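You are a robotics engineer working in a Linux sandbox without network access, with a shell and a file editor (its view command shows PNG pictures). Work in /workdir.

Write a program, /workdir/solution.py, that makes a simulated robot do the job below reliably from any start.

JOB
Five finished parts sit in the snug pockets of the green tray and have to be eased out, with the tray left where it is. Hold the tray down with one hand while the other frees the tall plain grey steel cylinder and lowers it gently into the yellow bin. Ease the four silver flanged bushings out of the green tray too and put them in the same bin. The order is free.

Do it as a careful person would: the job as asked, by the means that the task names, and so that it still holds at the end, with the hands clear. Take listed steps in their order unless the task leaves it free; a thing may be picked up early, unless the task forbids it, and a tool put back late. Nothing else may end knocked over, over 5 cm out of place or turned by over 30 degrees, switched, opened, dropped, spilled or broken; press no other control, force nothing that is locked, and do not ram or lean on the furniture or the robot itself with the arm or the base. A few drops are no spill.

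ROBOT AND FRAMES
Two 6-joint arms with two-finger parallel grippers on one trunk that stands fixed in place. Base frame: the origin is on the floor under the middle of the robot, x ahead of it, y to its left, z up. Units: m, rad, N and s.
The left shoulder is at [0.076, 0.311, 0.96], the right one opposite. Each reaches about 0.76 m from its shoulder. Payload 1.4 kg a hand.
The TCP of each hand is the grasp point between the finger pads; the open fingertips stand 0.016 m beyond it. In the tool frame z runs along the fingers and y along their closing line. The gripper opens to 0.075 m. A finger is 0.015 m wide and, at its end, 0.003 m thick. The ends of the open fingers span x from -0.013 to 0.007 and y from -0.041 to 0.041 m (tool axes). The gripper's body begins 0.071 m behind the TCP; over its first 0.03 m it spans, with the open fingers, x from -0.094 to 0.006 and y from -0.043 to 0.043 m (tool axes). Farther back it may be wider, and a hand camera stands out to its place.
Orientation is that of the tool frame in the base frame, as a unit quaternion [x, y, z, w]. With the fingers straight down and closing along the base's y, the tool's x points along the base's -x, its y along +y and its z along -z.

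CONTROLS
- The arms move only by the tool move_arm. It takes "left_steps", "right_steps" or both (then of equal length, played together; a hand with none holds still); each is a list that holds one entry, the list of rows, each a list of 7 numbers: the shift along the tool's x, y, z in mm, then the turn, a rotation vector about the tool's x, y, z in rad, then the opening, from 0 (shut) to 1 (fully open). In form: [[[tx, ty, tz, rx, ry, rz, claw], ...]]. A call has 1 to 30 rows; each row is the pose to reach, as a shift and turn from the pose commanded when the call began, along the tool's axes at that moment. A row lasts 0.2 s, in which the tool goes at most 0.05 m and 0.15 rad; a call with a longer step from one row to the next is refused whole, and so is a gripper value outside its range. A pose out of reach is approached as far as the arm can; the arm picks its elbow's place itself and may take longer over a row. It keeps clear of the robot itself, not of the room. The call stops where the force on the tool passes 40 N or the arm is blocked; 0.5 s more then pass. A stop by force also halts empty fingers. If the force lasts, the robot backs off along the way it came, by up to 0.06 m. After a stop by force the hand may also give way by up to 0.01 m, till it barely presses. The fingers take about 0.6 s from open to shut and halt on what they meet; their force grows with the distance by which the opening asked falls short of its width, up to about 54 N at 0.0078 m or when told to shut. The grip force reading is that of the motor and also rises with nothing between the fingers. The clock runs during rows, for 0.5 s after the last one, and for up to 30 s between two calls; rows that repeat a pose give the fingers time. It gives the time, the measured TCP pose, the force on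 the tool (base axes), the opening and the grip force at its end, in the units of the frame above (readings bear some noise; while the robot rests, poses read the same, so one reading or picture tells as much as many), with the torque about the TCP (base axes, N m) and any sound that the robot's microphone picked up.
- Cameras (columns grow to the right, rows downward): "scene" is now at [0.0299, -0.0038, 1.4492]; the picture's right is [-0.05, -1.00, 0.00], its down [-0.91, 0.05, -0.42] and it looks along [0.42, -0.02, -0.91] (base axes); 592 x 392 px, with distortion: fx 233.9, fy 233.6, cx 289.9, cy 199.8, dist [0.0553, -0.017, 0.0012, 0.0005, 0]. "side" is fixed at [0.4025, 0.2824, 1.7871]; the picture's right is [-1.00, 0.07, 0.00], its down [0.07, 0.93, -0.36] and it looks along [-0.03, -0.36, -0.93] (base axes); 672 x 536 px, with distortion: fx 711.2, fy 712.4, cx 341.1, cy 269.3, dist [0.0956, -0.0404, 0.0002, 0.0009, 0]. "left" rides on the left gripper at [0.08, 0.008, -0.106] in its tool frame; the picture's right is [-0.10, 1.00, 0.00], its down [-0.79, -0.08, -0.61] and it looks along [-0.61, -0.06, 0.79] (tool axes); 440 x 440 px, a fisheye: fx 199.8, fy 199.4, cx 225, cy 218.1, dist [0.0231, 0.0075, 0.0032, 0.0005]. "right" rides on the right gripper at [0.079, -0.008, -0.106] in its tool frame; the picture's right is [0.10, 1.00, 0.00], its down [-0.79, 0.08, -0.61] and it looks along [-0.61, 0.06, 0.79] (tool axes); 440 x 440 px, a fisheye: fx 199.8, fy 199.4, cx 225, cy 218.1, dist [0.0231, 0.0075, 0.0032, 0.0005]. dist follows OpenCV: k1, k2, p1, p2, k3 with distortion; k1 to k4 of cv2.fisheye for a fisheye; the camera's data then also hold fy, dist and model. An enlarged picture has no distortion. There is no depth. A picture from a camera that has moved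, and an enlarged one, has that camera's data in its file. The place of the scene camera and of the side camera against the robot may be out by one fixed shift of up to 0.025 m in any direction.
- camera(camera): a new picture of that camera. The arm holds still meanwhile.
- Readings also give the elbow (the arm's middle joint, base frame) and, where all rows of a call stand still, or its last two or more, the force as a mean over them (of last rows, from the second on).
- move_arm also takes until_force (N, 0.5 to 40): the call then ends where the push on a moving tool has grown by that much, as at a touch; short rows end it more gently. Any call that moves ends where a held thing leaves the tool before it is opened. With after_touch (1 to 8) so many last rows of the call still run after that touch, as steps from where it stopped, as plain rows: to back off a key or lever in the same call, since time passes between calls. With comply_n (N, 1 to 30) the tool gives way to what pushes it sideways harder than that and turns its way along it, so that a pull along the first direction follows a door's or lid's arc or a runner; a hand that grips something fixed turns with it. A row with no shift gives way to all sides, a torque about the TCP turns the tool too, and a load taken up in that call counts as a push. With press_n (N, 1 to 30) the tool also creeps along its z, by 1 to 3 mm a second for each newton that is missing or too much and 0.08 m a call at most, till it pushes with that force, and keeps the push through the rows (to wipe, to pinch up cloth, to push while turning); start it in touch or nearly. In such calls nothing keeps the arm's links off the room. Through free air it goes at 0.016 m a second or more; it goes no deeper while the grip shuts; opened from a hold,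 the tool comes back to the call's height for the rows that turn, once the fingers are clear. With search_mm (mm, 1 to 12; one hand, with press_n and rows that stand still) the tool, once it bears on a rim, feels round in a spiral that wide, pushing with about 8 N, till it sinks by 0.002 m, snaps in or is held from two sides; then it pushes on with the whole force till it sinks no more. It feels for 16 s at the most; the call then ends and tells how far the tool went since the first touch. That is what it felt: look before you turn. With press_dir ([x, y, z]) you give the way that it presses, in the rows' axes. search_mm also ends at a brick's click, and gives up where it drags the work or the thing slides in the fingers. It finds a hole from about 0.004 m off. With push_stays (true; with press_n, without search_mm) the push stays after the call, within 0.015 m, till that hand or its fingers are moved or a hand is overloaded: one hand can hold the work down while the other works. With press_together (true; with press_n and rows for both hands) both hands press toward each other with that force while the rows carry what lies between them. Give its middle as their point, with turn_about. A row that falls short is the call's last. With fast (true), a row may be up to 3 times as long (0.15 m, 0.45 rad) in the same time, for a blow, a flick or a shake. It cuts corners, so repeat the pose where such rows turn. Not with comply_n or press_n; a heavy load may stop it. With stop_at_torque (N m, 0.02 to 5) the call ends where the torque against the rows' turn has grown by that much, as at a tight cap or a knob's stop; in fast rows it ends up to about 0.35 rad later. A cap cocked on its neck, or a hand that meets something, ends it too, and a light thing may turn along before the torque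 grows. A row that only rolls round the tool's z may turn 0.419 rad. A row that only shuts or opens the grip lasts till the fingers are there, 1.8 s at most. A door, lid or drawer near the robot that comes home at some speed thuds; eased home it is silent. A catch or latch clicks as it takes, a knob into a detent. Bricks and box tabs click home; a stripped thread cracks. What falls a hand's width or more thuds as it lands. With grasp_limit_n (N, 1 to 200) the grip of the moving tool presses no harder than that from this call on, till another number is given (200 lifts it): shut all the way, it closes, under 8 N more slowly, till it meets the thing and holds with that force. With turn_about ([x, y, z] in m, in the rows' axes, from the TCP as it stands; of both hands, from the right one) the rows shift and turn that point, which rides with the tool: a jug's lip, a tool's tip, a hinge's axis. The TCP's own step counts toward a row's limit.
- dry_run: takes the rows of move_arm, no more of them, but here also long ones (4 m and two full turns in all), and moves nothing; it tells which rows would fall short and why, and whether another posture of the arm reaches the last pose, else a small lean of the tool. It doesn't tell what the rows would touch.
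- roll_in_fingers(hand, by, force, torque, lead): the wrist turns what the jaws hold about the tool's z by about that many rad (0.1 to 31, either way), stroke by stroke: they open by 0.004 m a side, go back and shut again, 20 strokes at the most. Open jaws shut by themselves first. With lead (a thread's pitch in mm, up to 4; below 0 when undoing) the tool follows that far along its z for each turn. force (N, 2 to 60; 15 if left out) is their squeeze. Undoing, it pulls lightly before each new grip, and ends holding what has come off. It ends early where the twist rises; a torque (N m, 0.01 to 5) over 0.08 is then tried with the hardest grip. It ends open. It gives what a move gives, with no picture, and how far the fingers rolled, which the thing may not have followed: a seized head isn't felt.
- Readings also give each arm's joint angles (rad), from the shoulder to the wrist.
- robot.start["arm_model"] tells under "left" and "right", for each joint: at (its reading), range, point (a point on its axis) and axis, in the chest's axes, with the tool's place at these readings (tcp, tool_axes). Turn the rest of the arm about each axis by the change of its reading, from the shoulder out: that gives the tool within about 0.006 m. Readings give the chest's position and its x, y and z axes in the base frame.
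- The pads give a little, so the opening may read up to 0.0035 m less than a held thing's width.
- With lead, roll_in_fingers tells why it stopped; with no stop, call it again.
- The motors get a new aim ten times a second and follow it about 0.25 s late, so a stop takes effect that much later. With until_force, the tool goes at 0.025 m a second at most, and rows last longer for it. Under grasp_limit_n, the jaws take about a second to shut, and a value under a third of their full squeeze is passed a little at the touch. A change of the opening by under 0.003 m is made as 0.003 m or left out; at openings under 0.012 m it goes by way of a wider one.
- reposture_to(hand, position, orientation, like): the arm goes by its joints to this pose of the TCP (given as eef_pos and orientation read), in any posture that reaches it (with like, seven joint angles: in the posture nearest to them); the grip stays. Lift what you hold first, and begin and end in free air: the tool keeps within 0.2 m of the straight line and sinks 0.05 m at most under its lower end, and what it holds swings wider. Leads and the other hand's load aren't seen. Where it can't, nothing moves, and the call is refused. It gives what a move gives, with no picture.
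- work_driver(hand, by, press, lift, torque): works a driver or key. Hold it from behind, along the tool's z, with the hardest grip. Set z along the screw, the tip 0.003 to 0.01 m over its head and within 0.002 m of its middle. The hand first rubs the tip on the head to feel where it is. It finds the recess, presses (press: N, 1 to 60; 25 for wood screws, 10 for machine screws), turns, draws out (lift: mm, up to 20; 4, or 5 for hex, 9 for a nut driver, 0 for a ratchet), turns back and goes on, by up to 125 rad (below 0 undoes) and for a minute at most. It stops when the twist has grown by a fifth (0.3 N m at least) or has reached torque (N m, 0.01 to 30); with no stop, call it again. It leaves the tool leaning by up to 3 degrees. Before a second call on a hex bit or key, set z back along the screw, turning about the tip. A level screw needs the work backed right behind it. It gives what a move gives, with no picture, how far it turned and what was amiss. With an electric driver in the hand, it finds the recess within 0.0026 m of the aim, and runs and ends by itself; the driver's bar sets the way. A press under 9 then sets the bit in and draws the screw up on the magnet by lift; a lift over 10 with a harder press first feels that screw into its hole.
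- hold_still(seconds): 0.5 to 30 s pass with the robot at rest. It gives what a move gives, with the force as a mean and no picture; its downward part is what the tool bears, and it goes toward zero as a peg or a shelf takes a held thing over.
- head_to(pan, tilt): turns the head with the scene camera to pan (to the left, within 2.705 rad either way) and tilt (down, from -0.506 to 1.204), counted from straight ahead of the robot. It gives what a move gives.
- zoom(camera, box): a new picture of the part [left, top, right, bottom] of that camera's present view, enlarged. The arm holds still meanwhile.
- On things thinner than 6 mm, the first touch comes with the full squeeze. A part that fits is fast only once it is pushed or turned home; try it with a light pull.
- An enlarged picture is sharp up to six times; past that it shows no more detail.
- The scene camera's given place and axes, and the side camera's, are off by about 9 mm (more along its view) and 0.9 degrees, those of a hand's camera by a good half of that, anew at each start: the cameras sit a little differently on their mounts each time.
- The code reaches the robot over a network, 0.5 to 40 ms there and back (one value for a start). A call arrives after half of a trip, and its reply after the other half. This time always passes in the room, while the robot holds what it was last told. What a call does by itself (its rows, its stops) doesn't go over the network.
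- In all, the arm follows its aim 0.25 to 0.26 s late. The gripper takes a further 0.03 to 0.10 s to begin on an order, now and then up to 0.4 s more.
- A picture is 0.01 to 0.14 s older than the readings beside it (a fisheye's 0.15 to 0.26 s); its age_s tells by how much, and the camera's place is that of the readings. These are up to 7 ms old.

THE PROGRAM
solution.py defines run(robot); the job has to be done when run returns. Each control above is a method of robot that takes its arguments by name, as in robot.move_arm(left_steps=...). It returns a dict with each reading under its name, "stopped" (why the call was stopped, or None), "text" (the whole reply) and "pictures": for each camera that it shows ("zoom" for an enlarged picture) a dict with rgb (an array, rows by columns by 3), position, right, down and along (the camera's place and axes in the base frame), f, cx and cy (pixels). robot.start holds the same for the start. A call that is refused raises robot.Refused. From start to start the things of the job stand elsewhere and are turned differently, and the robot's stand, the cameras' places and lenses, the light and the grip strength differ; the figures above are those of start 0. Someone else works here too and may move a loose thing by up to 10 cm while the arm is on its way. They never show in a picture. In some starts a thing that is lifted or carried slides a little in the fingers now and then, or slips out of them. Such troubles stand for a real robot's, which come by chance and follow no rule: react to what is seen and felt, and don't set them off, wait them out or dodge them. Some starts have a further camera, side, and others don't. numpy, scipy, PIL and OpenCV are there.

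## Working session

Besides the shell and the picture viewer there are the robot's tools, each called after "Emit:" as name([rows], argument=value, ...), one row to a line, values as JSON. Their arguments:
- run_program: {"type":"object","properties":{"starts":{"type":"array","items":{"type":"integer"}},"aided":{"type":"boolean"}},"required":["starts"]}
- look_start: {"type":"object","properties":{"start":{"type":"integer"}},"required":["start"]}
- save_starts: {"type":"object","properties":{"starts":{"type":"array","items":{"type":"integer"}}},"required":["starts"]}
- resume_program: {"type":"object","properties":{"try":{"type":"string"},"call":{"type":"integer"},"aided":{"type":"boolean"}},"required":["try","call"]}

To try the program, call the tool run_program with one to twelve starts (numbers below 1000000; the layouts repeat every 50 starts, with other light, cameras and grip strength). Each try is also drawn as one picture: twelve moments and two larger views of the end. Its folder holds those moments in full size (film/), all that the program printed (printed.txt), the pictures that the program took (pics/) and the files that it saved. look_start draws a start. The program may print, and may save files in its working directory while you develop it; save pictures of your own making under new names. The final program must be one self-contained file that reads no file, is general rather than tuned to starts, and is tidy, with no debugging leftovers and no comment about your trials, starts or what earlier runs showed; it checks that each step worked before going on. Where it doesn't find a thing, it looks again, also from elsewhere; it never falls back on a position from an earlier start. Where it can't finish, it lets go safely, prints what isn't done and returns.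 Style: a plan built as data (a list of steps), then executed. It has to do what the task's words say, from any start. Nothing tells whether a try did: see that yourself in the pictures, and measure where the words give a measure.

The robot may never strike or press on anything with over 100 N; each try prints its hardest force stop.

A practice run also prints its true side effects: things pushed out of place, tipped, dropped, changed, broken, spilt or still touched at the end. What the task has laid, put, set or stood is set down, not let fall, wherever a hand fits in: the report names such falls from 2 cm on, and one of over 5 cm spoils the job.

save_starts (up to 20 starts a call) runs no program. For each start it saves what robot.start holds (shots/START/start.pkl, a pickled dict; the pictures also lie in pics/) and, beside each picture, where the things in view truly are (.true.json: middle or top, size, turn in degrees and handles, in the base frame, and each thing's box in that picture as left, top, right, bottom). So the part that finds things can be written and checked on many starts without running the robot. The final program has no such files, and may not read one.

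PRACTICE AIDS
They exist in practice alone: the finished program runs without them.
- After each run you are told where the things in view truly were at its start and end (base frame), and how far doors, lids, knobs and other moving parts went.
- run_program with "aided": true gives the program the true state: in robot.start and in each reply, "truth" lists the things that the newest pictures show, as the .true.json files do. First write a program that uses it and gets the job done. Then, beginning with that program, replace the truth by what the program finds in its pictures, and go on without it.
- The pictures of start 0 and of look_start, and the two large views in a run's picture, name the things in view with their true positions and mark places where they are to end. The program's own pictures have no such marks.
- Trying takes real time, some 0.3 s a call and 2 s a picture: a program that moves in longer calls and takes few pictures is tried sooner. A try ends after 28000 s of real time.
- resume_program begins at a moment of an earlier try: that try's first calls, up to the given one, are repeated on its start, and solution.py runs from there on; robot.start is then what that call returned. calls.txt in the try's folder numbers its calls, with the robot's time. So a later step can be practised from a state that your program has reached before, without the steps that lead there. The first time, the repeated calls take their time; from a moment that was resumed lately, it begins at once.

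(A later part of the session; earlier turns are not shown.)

Emit:
run_program(starts=[1,5], aided=true)

```text
start 1: the program crashed; ended at 4 s after 3 calls; force stops 0; side effects: none; picture: runs/010_start1/film.png
truly, at the start (base frame, m): pocket tray middle [0.427, 0.08, 0.723], turned -90.0 degrees; steel blank middle [0.402, 0.004, 0.749], turned -90.0 degrees; parts bin middle [0.396, -0.267, 0.777], turned 73.0 degrees; flanged bushing middle [0.402, 0.105, 0.732], turned -90.0 degrees; flanged bushing middle [0.452, 0.105, 0.732], turned -90.0 degrees; flanged bushing middle [0.452, 0.055, 0.732], turned -90.0 degrees; flanged bushing middle [0.452, 0.156, 0.732], turned -90.0 degrees; reject tray middle [0.564, 0.42, 0.735], turned -90.0 degrees
truly, at the end (base frame, m): pocket tray middle [0.427, 0.08, 0.723], turned -90.0 degrees; steel blank middle [0.402, 0.004, 0.749], turned -90.0 degrees; parts bin middle [0.396, -0.267, 0.777], turned 73.0 degrees; flanged bushing middle [0.402, 0.105, 0.732], turned -90.0 degrees; flanged bushing middle [0.452, 0.105, 0.732], turned -90.0 degrees; flanged bushing middle [0.452, 0.055, 0.732], turned -90.0 degrees; flanged bushing middle [0.452, 0.156, 0.732], turned -90.0 degrees
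1 right t 1.1 p [ 0.2548 -0.1031  1.0313] err [0.1 0.  0. ] None F [-0.3, 0.0, -0.1] M [0.01, 0.02, 0.01] gap 0.075 0.0 stop None
2 left t 2.0 p [0.2206 0.4204 1.0203] err [0.6 0.4 0.3] [ 0.2  0.3 -0.6] F [3.7, 2.5, 3.9] M [0.01, 0.06, -0.04] gap 0.075 0.0 stop None
3 right t 3.6 p [ 0.2213 -0.4219  1.02  ] err [ 1.3 -1.9  0. ] [-0.4 -0.   0.3] F [4.6, -2.0, 2.9] M [-0.1, -0.02, -0.08] gap 0.075 0.2 stop None
Traceback (most recent call last):
  File "solution.py", line 225, in run
    x.go(h,x.pocket(-1,-1,0.15),R,claw=.5); x.look(h,True)
    ~~~~^^^^^^^^^^^^^^^^^^^^^^^^^^^^^^^^^^
  File "solution.py", line 212, in go
    qc=q+fk6(h,q)[2][2]*s.load[h]/K+fr*FR*np.clip(dq/0.002,-1,1)
         ^^^
NameError: name 'fk6' is not defined. Did you mean: 'fk'?

start 5: the program crashed; ended at 4 s after 3 calls; force stops 0; side effects: none; picture: runs/010_start5/film.png
truly, at the start (base frame, m): pocket tray middle [0.477, 0.13, 0.723], turned -90.0 degrees; steel blank middle [0.452, 0.054, 0.749], turned -90.0 degrees; parts bin middle [0.464, -0.166, 0.777], turned -72.0 degrees; flanged bushing middle [0.452, 0.155, 0.732], turned -90.0 degrees; flanged bushing middle [0.502, 0.155, 0.732], turned -90.0 degrees; flanged bushing middle [0.502, 0.105, 0.732], turned -90.0 degrees; flanged bushing middle [0.502, 0.206, 0.732], turned -90.0 degrees
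truly, at the end (base frame, m): pocket tray middle [0.477, 0.13, 0.723], turned -90.0 degrees; steel blank middle [0.452, 0.054, 0.749], turned -90.0 degrees; parts bin middle [0.464, -0.166, 0.777], turned -72.0 degrees; flanged bushing middle [0.452, 0.155, 0.732], turned -90.0 degrees; flanged bushing middle [0.502, 0.155, 0.732], turned -90.0 degrees; flanged bushing middle [0.502, 0.105, 0.732], turned -90.0 degrees; flanged bushing middle [0.502, 0.206, 0.732], turned -90.0 degrees
1 right t 1.1 p [ 0.2543 -0.0974  1.0312] err [0.1 0.  0. ] None F [-0.3, 0.5, -0.9] M [-0.02, 0.02, 0.01] gap 0.0751 0.1 stop None
2 left t 2.5 p [0.2219 0.422  1.0203] err [1.9 2.  0.3] [ 0.3  0.1 -0.1] F [1.7, 0.3, 0.0] M [0.05, -0.05, -0.07] gap 0.0751 0.0 stop None
3 right t 4.1 p [ 0.2223 -0.4224  1.0198] err [ 2.3 -2.4 -0.2] [-0.3  0.2  0.2] F [2.1, 0.8, 0.1] M [-0.07, 0.0, -0.04] gap 0.0751 0.1 stop None
Traceback (most recent call last):
  File "solution.py", line 225, in run
    x.go(h,x.pocket(-1,-1,0.15),R,claw=.5); x.look(h,True)
    ~~~~^^^^^^^^^^^^^^^^^^^^^^^^^^^^^^^^^^
  File "solution.py", line 212, in go
    qc=q+fk6(h,q)[2][2]*s.load[h]/K+fr*FR*np.clip(dq/0.002,-1,1)
         ^^^
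NameError: name 'fk6' is not defined. Did you mean: 'fk'?
```

```bash
cd /workdir; cut -c1-230 runs/010_start1/printed.txt
```

```text
1 right t 1.1 p [ 0.2548 -0.1031  1.0313] err [0.1 0.  0. ] None F [-0.3, 0.0, -0.1] M [0.01, 0.02, 0.01] gap 0.075 0.0 stop None
2 left t 2.0 p [0.2206 0.4204 1.0203] err [0.6 0.4 0.3] [ 0.2  0.3 -0.6] F [3.7, 2.5, 3.9] M [0.01, 0.06, -0.04] gap 0.075 0.0 stop None
3 right t 3.6 p [ 0.2213 -0.4219  1.02  ] err [ 1.3 -1.9  0. ] [-0.4 -0.   0.3] F [4.6, -2.0, 2.9] M [-0.1, -0.02, -0.08] gap 0.075 0.2 stop None
Traceback (most recent call last):
  File "solution.py", line 225, in run
    x.go(h,x.pocket(-1,-1,0.15),R,claw=.5); x.look(h,True)
    ~~~~^^^^^^^^^^^^^^^^^^^^^^^^^^^^^^^^^^
  File "solution.py", line 212, in go
    qc=q+fk6(h,q)[2][2]*s.load[h]/K+fr*FR*np.clip(dq/0.002,-1,1)
         ^^^
NameError: name 'fk6' is not defined. Did you mean: 'fk'?
```

```bash
cd /workdir; sed -n '/^def fk6/,$p' dev/kin.py > /tmp/f.py; cat /tmp/f.py >> dev/lib1.py; cat /tmp/f.py >> solution.py
```

```text
(no output)
```

Emit:
run_program(starts=[1,5], aided=true)

```text
start 1: the program ran to its end; ended at 81 s after 76 calls; force stops 0; side effects: spare blank is still touched; picture: runs/011_start1/film.png
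truly, at the start (base frame, m): pocket tray middle [0.427, 0.08, 0.723], turned -90.0 degrees; steel blank middle [0.402, 0.004, 0.749], turned -90.0 degrees; parts bin middle [0.396, -0.267, 0.777], turned 73.0 degrees; flanged bushing middle [0.402, 0.105, 0.732], turned -90.0 degrees; flanged bushing middle [0.452, 0.105, 0.732], turned -90.0 degrees; flanged bushing middle [0.452, 0.055, 0.732], turned -90.0 degrees; flanged bushing middle [0.452, 0.156, 0.732], turned -90.0 degrees; reject tray middle [0.564, 0.42, 0.735], turned -90.0 degrees
truly, at the end (base frame, m): pocket tray middle [0.426, 0.08, 0.723], turned -90.0 degrees; steel blank middle [0.323, 0.005, 0.745], turned -87.0 degrees; parts bin middle [0.396, -0.267, 0.777], turned 73.0 degrees; flanged bushing middle [0.322, 0.106, 0.728], turned -90.0 degrees; flanged bushing middle [0.452, 0.105, 0.732], turned -90.0 degrees; flanged bushing middle [0.451, 0.055, 0.732], turned -90.0 degrees; flanged bushing middle [0.452, 0.156, 0.732], turned -90.0 degrees; marker pen middle [0.707, -0.06, 0.724], turned -82.0 degrees; hex key middle [0.767, -0.08, 0.717], turned -102.0 degrees
truly, parts that move: bench scale tare button slides from 0 (shut) to 2 (open) mm: -0 at the start, -0 to -0 on the way, -0 at the end
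7.  -39.  143.  -69.  580. -267.] F [3.3, -3.7, -7.0] 0.0443  
  look left 116 dp [-2.5 -3.3 -6. ] [-2.3 -1.4  1.6] true [0.3776 0.0725 0.8752]
57 left err [4.8 0.2 6.3] defl [  2. -14. -20.  44. -74.  -9.] dq [  424.  -119.   183.  -160. -1145.   505.] F [-0.8, 1.0, -6.0] 0.0443  
  look left 136 dp [ 0.2 -0.7 -2.3] [-1.6 -2.   1.4] true [0.3818 0.0795 0.8887]
59 left err [ 1.8 -1.   0.2] defl [ -2. -39. -31.  36.  -2.  -6.] dq [-220.  -25.  -30.   16.  580. -239.] F [-1.3, 1.0, -8.0] 0.0443  
  look left 100 dp [-0.5 -0.5 -2.7] [-2.3 -1.6  1.4] true [0.3781 0.0785 0.8822]
61 left err [ 0.1  1.1 -2.5] defl [  2. -48. -19.   2. -15.  -0.] dq [   62.  -175.   262.   -78.    96. -1442.] F [3.8, -3.8, -8.2] 0.0443  
  look left 131 dp [-0.9 -2.3 -0.1] [-0.7 -1.6  1.5] true [0.376  0.0788 0.8821]
63 left err [ -8.4   6.6 -10.2] defl [   2.  -46.  -24. -128.  -26.  -19.] dq [   21.  -493.   946. -1258.   -54.    24.] F [3.4, -2.6, -8.3] 0.0443  
  look left 148 dp [-4.3  0.1  2.5] [-0.8 -1.   0.7] true [0.3641 0.0867 0.877 ]
65 left err [-0.9 -0.8  0.1] defl [ -3. -12. -38.  31.  62.  -8.] dq [ -278.   590. -1035.  1372.   620.  -342.] F [-2.8, 5.0, -6.8] 0.0443  
  look left 164 dp [-1.1 -2.9 -2.2] [-1.6 -1.1  1.7] true [0.3748 0.0763 0.8826]
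67 left err [-2.1  2.4  5.1] defl [  3. -17. -35.  -4.  -2.   4.] dq [ 186. -155.  168. -434. -647. 1755.] F [-4.4, 2.9, -7.7] 0.0443  
  look left 121 dp [-4.  -1.1 -0.9] [-2.2 -1.4  0.8] true [0.3707 0.0813 0.8889]
69 left err [-4.4  1.9 -1.9] defl [ -2. -19. -30.  -4.  12.  -7.] dq [-228.  178.   45. -196.   48. -224.] F [-0.1, 0.7, -4.4] 0.044  
70 left err [-0.9  1.   0.2] defl [  5. -22. -13. -12.   2.   1.] dq [   2.  107.   40. -156.    7.   -2.] F [1.6, -3.1, -7.3] 0.044  
71 left err [-1.7  1.8  0.8] defl [  1. -15. -23.  -5.   0.   2.] dq [  1.  25.   6. -35.  -3.   5.] F [-0.5, -0.3, -5.1] 0.044  
72 left err [-2.2  1.9 -0.5] defl [  0. -23. -29. -13.   3.  -2.] dq [ -1.  18.  -9. -10.   3.  -4.] F [-3.5, 3.7, -5.7] 0.044  
73 left err [-0.8  1.9  2.9] defl [  0. -16. -23. -22.   2.  -0.] dq [  2.  10.  -2. -18.  -3.   2.] F [-3.4, 2.8, -3.6] 0.044  
74 left err [-1.7  0.7  6.7] defl [ -2.  -7.  -8. -34.   7.  -6.] dq [ -3.  17.   3. -27.   5.  -6.] F [-1.4, 1.0, -0.7] 0.044  
75 left err [-0.9  1.4 10.6] defl [  3.   4.  -8. -42.   4.  -6.] dq [  2.  26.   5. -38.   1.  -2.] F [-1.5, 1.8, 1.4] 0.044  
  TRUTH ('poc', [0.426, 0.08, 0.723], 0) ('ste', [0.323, 0.005, 0.745], 0) ('fla', [0.322, 0.106, 0.728], 0)

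start 5: the program ran to its end; ended at 82 s after 76 calls; force stops 0; side effects: spare blank is still touched; picture: runs/011_start5/film.png
truly, at the start (base frame, m): pocket tray middle [0.477, 0.13, 0.723], turned -90.0 degrees; steel blank middle [0.452, 0.054, 0.749], turned -90.0 degrees; parts bin middle [0.464, -0.166, 0.777], turned -72.0 degrees; flanged bushing middle [0.452, 0.155, 0.732], turned -90.0 degrees; flanged bushing middle [0.502, 0.155, 0.732], turned -90.0 degrees; flanged bushing middle [0.502, 0.105, 0.732], turned -90.0 degrees; flanged bushing middle [0.502, 0.206, 0.732], turned -90.0 degrees
truly, at the end (base frame, m): pocket tray middle [0.477, 0.13, 0.723], turned -90.0 degrees; steel blank middle [0.376, 0.054, 0.745], turned -90.0 degrees; parts bin middle [0.464, -0.166, 0.777], turned -72.0 degrees; flanged bushing middle [0.375, 0.158, 0.728], turned -91.0 degrees; flanged bushing middle [0.502, 0.155, 0.732], turned -90.0 degrees; flanged bushing middle [0.502, 0.105, 0.732], turned -90.0 degrees; flanged bushing middle [0.502, 0.206, 0.732], turned -90.0 degrees; marker pen middle [0.757, -0.01, 0.724], turned -82.0 degrees; hex key middle [0.817, -0.03, 0.717], turned -102.0 degrees
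truly, parts that move: bench scale tare button slides from 0 (shut) to 2 (open) mm: -0 at the start, -0 to -0 on the way, -0 at the end
0. -137.  311. -207.  597. -255.] F [5.8, -4.3, -7.7] 0.0443  
  look left 132 dp [ 5.7  6.  -0. ] [ 1.8  3.2 -2.4] true [0.4308 0.1232 0.8813]
57 left err [ 3.5 -0.1  4.9] defl [  4. -19. -26.  55. -73.  -8.] dq [  421.    -2.     5.    26. -1179.   508.] F [-6.2, -0.2, -8.2] 0.0443  
  look left 169 dp [ 4.   3.2 -3.1] [-0.4 -0.2 -2.6] true [0.4298 0.125  0.8886]
59 left err [ 3.9 -2.3 -3.5] defl [ -2. -55. -10.  27.  -0.  -8.] dq [-208.  -97.   70.  -86.  588. -250.] F [5.4, -1.9, -7.3] 0.0443  
  look left 116 dp [ 3.4  8.  -2.6] [ 0.3  1.4 -3.1] true [0.4296 0.1276 0.8807]
61 left err [ 2.5 -0.2 -2.4] defl [  2. -50. -20.   9. -19.  -5.] dq [   70.  -181.   274.   -93.    94. -1433.] F [5.4, -2.2, -8.2] 0.0443  
  look left 123 dp [-2.1  3.9 -3.4] [ 1.8  2.  -2.9] true [0.4227 0.1256 0.881 ]
63 left err [-6.7  3.6 -8.9] defl [   3.  -49.  -16. -132.  -35.  -28.] dq [   55.  -428.   946. -1300.  -135.   -22.] F [4.7, -2.1, -8.1] 0.0443  
  look left 149 dp [  0.1   2.9 -13.1] [ 3.5  1.6 -1.9] true [0.4157 0.1284 0.8648]
65 left err [ 0.6 -1.3  0.8] defl [ -5. -21. -27.   8.  63.  -7.] dq [-311.  458. -948. 1324.  737. -262.] F [-3.2, 4.9, -8.7] 0.0443  
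  look left 168 dp [ 2.1  5.7 -1.2] [ 2.6  3.6 -2.2] true [0.425  0.1263 0.8864]
67 left err [-2.4  0.6  4.4] defl [  4. -20. -39.  -4.  -5.   8.] dq [ 185. -106.  117. -344. -696. 1713.] F [-4.8, 1.8, -8.7] 0.0443  
  look left 132 dp [ 0.5  6.7 -3.8] [ 1.5  1.5 -3.2] true [0.4204 0.1292 0.8874]
69 left err [-1.3 -0.7  0.8] defl [ -3. -23. -14. -20.   8.  -9.] dq [-230.  122.  132. -237.   69. -217.] F [-1.4, 0.0, -6.0] 0.0443  
70 left err [0.4 0.4 1.6] defl [  1. -20. -12. -19.   4.  -5.] dq [   1.  110.   58. -170.    6.   -3.] F [0.1, -0.3, -4.9] 0.0443  
71 left err [-1.1 -0.7 -0.1] defl [ -1. -25. -12. -17.   3.  -0.] dq [ -2.  28.   8. -36.   2.   1.] F [-0.3, 1.1, -5.7] 0.0443  
72 left err [-0.3  0.6  1.8] defl [  2. -20.  -9. -25.   1.  -4.] dq [  3.   9.   3. -15.   1.  -2.] F [-1.8, 0.7, -4.2] 0.0443  
73 left err [-1.2 -0.4  5.2] defl [ -0. -10. -10. -33.   2.   1.] dq [ -2.  14.   5. -23.   2.   2.] F [1.0, -0.5, -2.0] 0.0443  
74 left err [-0.2  0.5  8.8] defl [  2.  -2.  -6. -46.   4.  -8.] dq [  3.  24.   4. -31.   1.  -2.] F [-2.0, 1.0, 0.2] 0.0443  
75 left err [-1.  -0.4 12.4] defl [ -3.   8.  -5. -56.   6.  -9.] dq [ -2.  32.   8. -44.   4.  -2.] F [-1.9, 2.7, 1.9] 0.0443  
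  TRUTH ('poc', [0.477, 0.13, 0.723], 0) ('ste', [0.376, 0.054, 0.745], 0) ('fla', [0.375, 0.158, 0.728], 0)
```

```bash
cd /workdir; cut -c1-230 runs/011_start1/printed.txt | tr -s ' '
```

```text
1 right t 1.1 p [ 0.2548 -0.1031 1.0313] err [0.1 0. 0. ] None F [-0.3, 0.0, -0.1] M [0.01, 0.02, 0.01] gap 0.075 0.0 stop None
2 left t 2.0 p [0.2209 0.421 1.0209] err [0.9 1. 0.9] [ 0.1 0.4 -0.3] F [3.1, 1.7, 3.5] M [0.01, 0.05, -0.04] gap 0.075 0.0 stop None
3 right t 3.6 p [ 0.2222 -0.4217 1.0197] err [ 2.2 -1.7 -0.3] [-0.4 0.1 -0.1] F [1.2, 0.2, -0.2] M [-0.02, 0.03, -0.08] gap 0.075 0.1 stop None
4 left err [-2. -2.6 -0.9] defl [ -0. 10. -10. -2. 3. 9.] dq [-1149. 558. -60. -754. -2. -56.] F [-3.9, 1.7, -0.3] 0.0381 
 look left 133 dp [-1.4 -0.1 1.5] [-1.9 -0.9 0.9] true [0.3983 0.1025 0.8656]
6 left err [-0.8 -0.3 -0.4] defl [-4. 14. -1. 4. 8. 4.] dq [ -3. 192. 93. -256. 25. 27.] F [-0.8, 0.7, 2.1] 0.0381 
 look left 119 dp [-0.3 0.2 1.4] [-1.9 -0.9 0.9] true [0.4021 0.1053 0.7745]
8 left err [-1.3 0.3 -1.2] defl [-5. 7. 9. -9. 10. -7.] dq [ -3. 33. 8. -37. 5. -2.] F [1.1, 1.1, 1.8] 0.0381 
9 left err [-0.9 0.2 3.3] defl [ -3. 18. 10. -20. 9. -7.] dq [ -1. 43. 11. -61. 6. -2.] F [0.6, 0.4, 4.6] 0.0381 
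 look left 102 dp [-0.3 -0.1 1.6] [-1.9 -0.8 0.9] true [0.4008 0.1051 0.7455]
11 left err [-0.9 -0.6 3.5] defl [ 1. 8. 4. -16. 2. 6.] dq [ -0. 7. 5. -18. 5. -1.] F [-1.8, 1.2, 2.8] 0.027 
12 left err [-0.5 0. 0.6] defl [ 1. -1. 10. -11. 5. 9.] dq [ 1. -0. 3. -7. 2. 6.] F [0.8, 0.0, 1.0] 0.0269 
 TRUTH ('poc', [0.427, 0.08, 0.723], 0) ('ste', [0.402, 0.004, 0.749], 0) ('fla', [0.401, 0.104, 0.732], 0)
14 left err [-2. 0.5 -3. ] defl [ -1. -16. -1. 11. 6. 6.] dq [ -1. -10. 2. 4. 2. 4.] F [3.0, -0.9, -3.3] 0.0269 
 TRUTH ('poc', [0.427, 0.08, 0.723], 0) ('ste', [0.402, 0.004, 0.749], 0) ('fla', [0.4, 0.106, 0.732], 0)
16 left err [-1.4 1.4 -4.4] defl [ -1. -22. -8. 8. 6. 4.] dq [ 0. -20. -10. 25. 2. 1.] F [0.0, 0.2, -3.3] 0.0269 
 TRUTH ('poc', [0.427, 0.08, 0.723], 0) ('ste', [0.402, 0.004, 0.749], 0) ('fla', [0.4, 0.106, 0.737], 0)
18 left err [-2.5 0.5 -3.6] defl [ -2. -20. -8. 3. 3. 1.] dq [ -2. -35. -8. 35. 2. 1.] F [4.2, -2.5, -4.7] 0.0269 
 TRUTH ('poc', [0.427, 0.08, 0.723], 0) ('ste', [0.402, 0.004, 0.749], 0) ('fla', [0.399, 0.106, 0.747], 1)
20 left err [-1.6 1.8 -3.7] defl [ 2. -20. -8. 3. -0. 0.] dq [ 2. -55. -18. 62. -0. -1.] F [0.2, -0.3, -3.3] 0.0269 
 TRUTH ('poc', [0.427, 0.08, 0.723], 0) ('ste', [0.402, 0.004, 0.749], 0) ('fla', [0.4, 0.106, 0.767], 0)
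22 left err [-4.2 1.9 -2.7] defl [ -3. -17. 2. -10. 7. -4.] dq [-116. -198. 317. -127. 25. -108.] F [3.6, -2.3, -2.0] 0.0269 
23 left err [-3.2 2.4 3.7] defl [ 1. 27. -0. -22. 4. 3.] dq [ 1. 132. 28. -176. 3. 1.] F [-2.1, 0.6, 7.6] 0.0269 
24 left err [-1. 0.4 -1.2] defl [ 0. 7. -6. -6. 0. 3.] dq [ -1. 16. -7. -18. 0. 2.] F [-2.7, 1.3, 1.2] 0.045 
25 left err [-0.3 1.6 0.4] defl [ -1. -7. -11. 3. -2. -4.] dq [ 1. -315. -164. 474. -1. -2.] F [0.6, -0.8, -2.5] 0.045 
26 left err [-0. -1.1 0.9] defl [-3. 9. -0. -1. 5. -3.] dq [ -81. 478. -650. 176. 16. -75.] F [-6.9, 5.8, -0.5] 0.0678 
 look left 158 dp [-1.6 0.7 1.2] [-2.1 -0.8 1. ] true [0.4004 0.004 0.8455]
28 left err [0.6 0.9 0.4] defl [ -2. 9. 12. -10. 6. 7.] dq [ 1. 75. 77. -151. 4. 2.] F [0.7, -0.7, 2.0] 0.0678 
29 left err [-1.6 0.4 -1.2] defl [-3. 9. 6. -7. 5. 6.] dq [ -3. 72. 42. -118. 2. 2.] F [-3.1, 2.1, 1.8] 0.0678 
 look left 109 dp [-0.3 -0. 0.3] [-1.9 -0.6 0.9] true [0.4014 0.004 0.7529]
31 left err [ 0.2 0.1 -1.7] defl [ 0. -10. 13. -10. -1. -3.] dq [ 1. -14. 18. -15. 0. -0.] F [3.4, -3.4, -0.2] 0.0443 
32 left err [ 0.8 0. -0.6] defl [ 0. -53. -12. -5. -2. -3.] dq [ 0. -10. 13. -10. -1. -3.] F [1.4, -2.6, -7.9] 0.0443 
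 TRUTH ('poc', [0.427, 0.08, 0.723], 0) ('ste', [0.402, 0.004, 0.749], 1) ('fla', [0.322, 0.106, 0.728], 0)
34 left err [-1.2 1.3 -4. ] defl [ -1. -59. -26. 3. -3. 4.] dq [ -1. -10. -1. 13. -2. 1.] F [1.4, -0.9, -9.9] 0.0443 
 TRUTH ('poc', [0.426, 0.08, 0.723], 0) ('ste', [0.4, 0.006, 0.749], 0) ('fla', [0.322, 0.106, 0.728], 0)
36 left err [-1.2 1.5 -5. ] defl [ -1. -63. -26. -0. -1. 3.] dq [ 0. -21. -6. 18. -2. 1.] F [-0.4, -0.3, -10.5] 0.0443 
 TRUTH ('poc', [0.426, 0.08, 0.723], 0) ('ste', [0.399, 0.006, 0.754], 0) ('fla', [0.322, 0.106, 0.728], 0)
38 left err [-2.8 2.4 -5. ] defl [ -1. -61. -30. -4. 1. 1.] dq [ -1. -32. -6. 27. 0. 0.] F [0.9, 0.0, -8.9] 0.0443 
 TRUTH ('poc', [0.426, 0.08, 0.723], 0) ('ste', [0.398, 0.007, 0.764], 1) ('fla', [0.322, 0.106, 0.728], 0)
40 left err [-2.4 2.4 -4.3] defl [ 1. -58. -34. -1. -2. -1.] dq [ 1. -46. -24. 53. -2. -0.] F [0.6, -0.3, -10.0] 0.0443 
 TRUTH ('poc', [0.426, 0.08, 0.723], 0) ('ste', [0.398, 0.007, 0.785], 0) ('fla', [0.322, 0.106, 0.728], 0)
42 left err [-1.2 1.7 -4. ] defl [ -2. -60. -29. -4. 3. -5.] dq [ -0. -65. -70. 121. -0. -1.] F [0.7, 0.3, -9.5] 0.0443 
 TRUTH ('poc', [0.426, 0.08, 0.723], 0) ('ste', [0.399, 0.006, 0.825], 0) ('fla', [0.322, 0.106, 0.728], 0)
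 look left 153 dp [-0.8 -0.2 -1.6] [-1.6 -0.6 1.3] true [0.4 0.0058 0.8291]
45 left err [ 2.1 0.8 -1.6] defl [ 1. -47. -26. 30. -9. 4.] dq [112. -82. -59. 370. -45. 100.] F [-0.7, 1.5, -9.0] 0.0443 
 look left 101 dp [-0.8 -1.2 -2.8] [-2.2 -1.7 1.4] true [0.3781 0.0796 0.8803]
47 left err [-7.3 4.7 -4.4] defl [ -2. -45. -23. -86. 10. 6.] dq [ -35. -573. 914. -1033. 69. 7.] F [4.0, -3.1, -7.4] 0.0443 
 look left 151 dp [-3.3 -0.4 0.6] [-1.7 -0.7 0.5] true [0.3662 0.0843 0.8809]
49 left err [ -8.9 6.5 -11.1] defl [ -2. -39. -21. -154. 9. 7.] dq [ -21. -93. 415. -763. 43. 32.] F [3.0, -1.3, -8.0] 0.0443 
 look left 156 dp [-4.1 0. 1.6] [-1.5 -0.6 -0.1] true [0.3638 0.0865 0.8752]
51 left err [-8.2 7. -6.2] defl [ 3. -21. -46. -74. 0. -4.] dq [ 24. 98. -410. 642. -46. -31.] F [-3.0, 2.0, -6.7] 0.0443 
 look left 154 dp [-4.1 -1.6 1. ] [-1.8 -0.8 0.1] true [0.3645 0.0854 0.8795]
53 left err [ 2.6 -0.8 -3.2] defl [ 1. 4. -70. 93. -7. 2.] dq [ 39. 808. -1279. 1323. -92. -5.] F [-6.8, 3.5, -8.9] 0.0443 
 look left 81 dp [ 0.7 -4.6 -3.5] [-1.6 -1.4 1.7] true [0.3801 0.0746 0.878 ]
55 left err [ 3.3 -4.2 -3.5] defl [ -5. -45. -8. 57. 68. 8.] dq [-217. -39. 143. -69. 580. -267.] F [3.3, -3.7, -7.0] 0.0443 
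 look left 116 dp [-2.5 -3.3 -6. ] [-2.3 -1.4 1.6] true [0.3776 0.0725 0.8752]
57 left err [4.8 0.2 6.3] defl [ 2. -14. -20. 44. -74. -9.] dq [ 424. -119. 183. -160. -1145. 505.] F [-0.8, 1.0, -6.0] 0.0443 
 look left 136 dp [ 0.2 -0.7 -2.3] [-1.6 -2. 1.4] true [0.3818 0.0795 0.8887]
59 left err [ 1.8 -1. 0.2] defl [ -2. -39. -31. 36. -2. -6.] dq [-220. -25. -30. 16. 580. -239.] F [-1.3, 1.0, -8.0] 0.0443 
 look left 100 dp [-0.5 -0.5 -2.7] [-2.3 -1.6 1.4] true [0.3781 0.0785 0.8822]
61 left err [ 0.1 1.1 -2.5] defl [ 2. -48. -19. 2. -15. -0.] dq [ 62. -175. 262. -78. 96. -1442.] F [3.8, -3.8, -8.2] 0.0443 
 look left 131 dp [-0.9 -2.3 -0.1] [-0.7 -1.6 1.5] true [0.376 0.0788 0.8821]
63 left err [ -8.4 6.6 -10.2] defl [ 2. -46. -24. -128. -26. -19.] dq [ 21. -493. 946. -1258. -54. 24.] F [3.4, -2.6, -8.3] 0.0443 
 look left 148 dp [-4.3 0.1 2.5] [-0.8 -1. 0.7] true [0.3641 0.0867 0.877 ]
65 left err [-0.9 -0.8 0.1] defl [ -3. -12. -38. 31. 62. -8.] dq [ -278. 590. -1035. 1372. 620. -342.] F [-2.8, 5.0, -6.8] 0.0443 
 look left 164 dp [-1.1 -2.9 -2.2] [-1.6 -1.1 1.7] true [0.3748 0.0763 0.8826]
67 left err [-2.1 2.4 5.1] defl [ 3. -17. -35. -4. -2. 4.] dq [ 186. -155. 168. -434. -647. 1755.] F [-4.4, 2.9, -7.7] 0.0443 
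 look left 121 dp [-4. -1.1 -0.9] [-2.2 -1.4 0.8] true [0.3707 0.0813 0.8889]
69 left err [-4.4 1.9 -1.9] defl [ -2. -19. -30. -4. 12. -7.] dq [-228. 178. 45. -196. 48. -224.] F [-0.1, 0.7, -4.4] 0.044 
70 left err [-0.9 1. 0.2] defl [ 5. -22. -13. -12. 2. 1.] dq [ 2. 107. 40. -156. 7. -2.] F [1.6, -3.1, -7.3] 0.044 
71 left err [-1.7 1.8 0.8] defl [ 1. -15. -23. -5. 0. 2.] dq [ 1. 25. 6. -35. -3. 5.] F [-0.5, -0.3, -5.1] 0.044 
72 left err [-2.2 1.9 -0.5] defl [ 0. -23. -29. -13. 3. -2.] dq [ -1. 18. -9. -10. 3. -4.] F [-3.5, 3.7, -5.7] 0.044 
73 left err [-0.8 1.9 2.9] defl [ 0. -16. -23. -22. 2. -0.] dq [ 2. 10. -2. -18. -3. 2.] F [-3.4, 2.8, -3.6] 0.044 
74 left err [-1.7 0.7 6.7] defl [ -2. -7. -8. -34. 7. -6.] dq [ -3. 17. 3. -27. 5. -6.] F [-1.4, 1.0, -0.7] 0.044 
75 left err [-0.9 1.4 10.6] defl [ 3. 4. -8. -42. 4. -6.] dq [ 2. 26. 5. -38. 1. -2.] F [-1.5, 1.8, 1.4] 0.044 
 TRUTH ('poc', [0.426, 0.08, 0.723], 0) ('ste', [0.323, 0.005, 0.745], 0) ('fla', [0.322, 0.106, 0.728], 0)
```

```bash
cd /workdir; ls; ls dev; wc -l dev/*.py solution.py; cat dev/common.py dev/kin.py
```

```text
dev
pics
runs
shots
solution.py
start0
view
ba.pkl
ba.py
ba2.py
base.py
common.py
fing.py
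g.py
kin.py
lib1.py
lst.py
vis.py
   54 dev/ba.py
   26 dev/ba2.py
   28 dev/base.py
   49 dev/common.py
   57 dev/fing.py
   16 dev/g.py
   35 dev/kin.py
  229 dev/lib1.py
    9 dev/lst.py
   78 dev/vis.py
  249 solution.py
  830 total
import pickle, json, glob, os, numpy as np, cv2
from PIL import Image
def load(s):
    st=pickle.load(open(f'/workdir/shots/{s}/start.pkl','rb'))
    th={}
    for f in glob.glob(f'/workdir/shots/{s}/pics/*.true.json'):
        for t in json.load(open(f))['things']:
            th[(t['name'],tuple(t.get('centre',t.get('top',[]))))]=t
    return st,list(th.values())
def save(name,img):
    Image.fromarray(np.clip(img,0,255).astype(np.uint8)).save('/workdir/view/'+name+'.png')
def grid(imgs,cols):
    h=max(i.shape[0] for i in imgs);w=max(i.shape[1] for i in imgs)
    rows=(len(imgs)+cols-1)//cols
    out=np.zeros((rows*h,cols*w,3),np.uint8)
    for k,i in enumerate(imgs):
        if i.ndim==2: i=np.dstack([i]*3)
        r,c=divmod(k,cols); out[r*h:r*h+i.shape[0],c*w:c*w+i.shape[1]]=np.clip(i,0,255)
    return out
def label(img,t):
    img=np.ascontiguousarray(img).copy(); cv2.putText(img,str(t),(4,18),0,0.6,(255,0,255),2); return img
from scipy.spatial.transform import Rotation as Rot
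def camR(c): return np.array([c['right'],c['down'],c['along']]).T
def proj(c,P):
    X=(np.atleast_2d(P)-c['position'])@camR(c)
    x,y=X[:,0]/X[:,2],X[:,1]/X[:,2]
    if c.get('model')=='fisheye':
        r=np.hypot(X[:,0],X[:,1]);th=np.arctan2(r,X[:,2]);k=c['dist'];t2=th*th
        s=th*(1+t2*(k[0]+t2*(k[1]+t2*(k[2]+t2*k[3]))))/np.maximum(r,1e-9);x,y=X[:,0]*s,X[:,1]*s
    elif c.get('model')=='radial':
        k1,k2,p1,p2,k3=c['dist'];r2=x*x+y*y;g=1+r2*(k1+r2*(k2+r2*k3))
        x,y=x*g+2*p1*x*y+p2*(r2+2*x*x),y*g+p1*(r2+2*y*y)+2*p2*x*y
    return np.c_[c['f']*x+c['cx'],c.get('fy',c['f'])*y+c['cy']]
def pose(r,h): return np.array(r[h+'_eef_pos']),Rot.from_quat(r[h+'_orientation']).as_matrix()
def rz(a): return Rot.from_rotvec([0,0,a]).as_matrix()
def shots_of(run):
    st,log=pickle.load(open(f'/workdir/runs/{run}/log.pkl','rb'))
    last=dict(st);out=[]
    for n,t,k,r in log:
        last.update(r)
        if n in('zoom','camera'): out.append((k['camera'],n,list(r['pictures'].values())[0],dict(last)))
    return st,out
def thing(th,name):
    return [t for t in th if t['name']==name and (name!='pocket tray' or t['size'][1]>0.1)][0]
def poly(im,c,P,col,S=1,closed=False):
    P=np.array(P,float)
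    if closed: P=np.vstack([P,P[:1]])
    Q=np.vstack([np.linspace(a,b,10) for a,b in zip(P[:-1],P[1:])])
    cv2.polylines(im,[np.int32(((proj(c,Q)+0.5)*S-0.5)*16)],False,col,1,cv2.LINE_AA,4)
import numpy as np
from scipy.spatial.transform import Rotation as Rot
def unit(v):
    v=np.asarray(v,float); return v/np.maximum(np.linalg.norm(v,axis=-1,keepdims=True),1e-12)
def fk(m,q,chest=np.array([0,0,0.96])):
    R=np.eye(3);t=np.zeros(3);pts=[];axs=[]
    for at,p,a,qi in zip(m['at'],m['point'],m['axis'],q):
        p=np.array(p);a=unit(a)
        pts.append(R@p+t+chest);axs.append(R@a)
        Q=Rot.from_rotvec(a*(qi-at)).as_matrix()
        t=t+R@(p-Q@p);R=R@Q
    return R@np.array(m['tcp'])+t+chest,R@np.array(m['tool_axes']).T,np.array(pts),np.array(axs)
BASE={'left':np.array([0.06,0.3,0.96]),'right':np.array([0.06,-0.3,0.96])}
L1=0.264;L2=np.hypot(0.245,0.06);BEND=np.arctan2(0.06,0.245)
def ik(h,p,R):
    """angles in a common sign convention: q1 (ccw), q2, q4, q5, q6 (0 = in plane), q7 (0 = camera inward)"""
    x,y,z=R.T
    W=p-0.044*x-0.1663*z-BASE[h]
    q1=np.arctan2(W[1],W[0]); e=np.array([np.cos(q1),np.sin(q1),0]); n=np.array([-e[1],e[0],0])
    q6=np.arcsin(np.clip(z@n,-1,1)); out=np.arctan2(z@e,-z[2])
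    r=W@e-0.074*np.sin(out)-0.02; hh=W[2]+0.074*np.cos(out)
    d=np.hypot(r,hh); c=np.clip((d*d-L1*L1-L2*L2)/(2*L1*L2),-1,1); el=np.arccos(c)
    q2=np.arctan2(r,hh)-np.arctan2(L2*np.sin(el),L1+L2*np.cos(el))
    q4=el+BEND; q5=np.pi-q2-q4-out
    a6=e*np.cos(out)+np.array([0,0,1])*np.sin(out)
    q7=np.arctan2(y@a6,-x@a6)
    return np.array([q1,q2,q4,q5,q6,q7]),d
def fk6(h,q):
    e=np.array([np.cos(q[0]),np.sin(q[0]),0]); n=np.array([-e[1],e[0],0]); up=np.array([0,0,1.])
    d=lambda a:e*np.sin(a)+up*np.cos(a)
    S=BASE[h]+0.02*e; E=S+L1*d(q[1]); F=E+L2*d(q[1]+q[2]-BEND); a=q[1]+q[2]+q[3]; W=F+0.074*d(a); a6=d(a-np.pi/2)
    z=d(a)*np.cos(q[4])+n*np.sin(q[4]); y0=np.cross(z,-a6)
    x=-a6*np.cos(q[5])+y0*np.sin(q[5]); p=W+0.044*x+0.1663*z
    ax=np.array([up,n,n,n,a6,z]); pt=np.array([BASE[h],S,E,F,W,W])
    return p,np.array([x,np.cross(z,x),z]).T,np.vstack([np.cross(ax,p-pt).T,ax.T])
```

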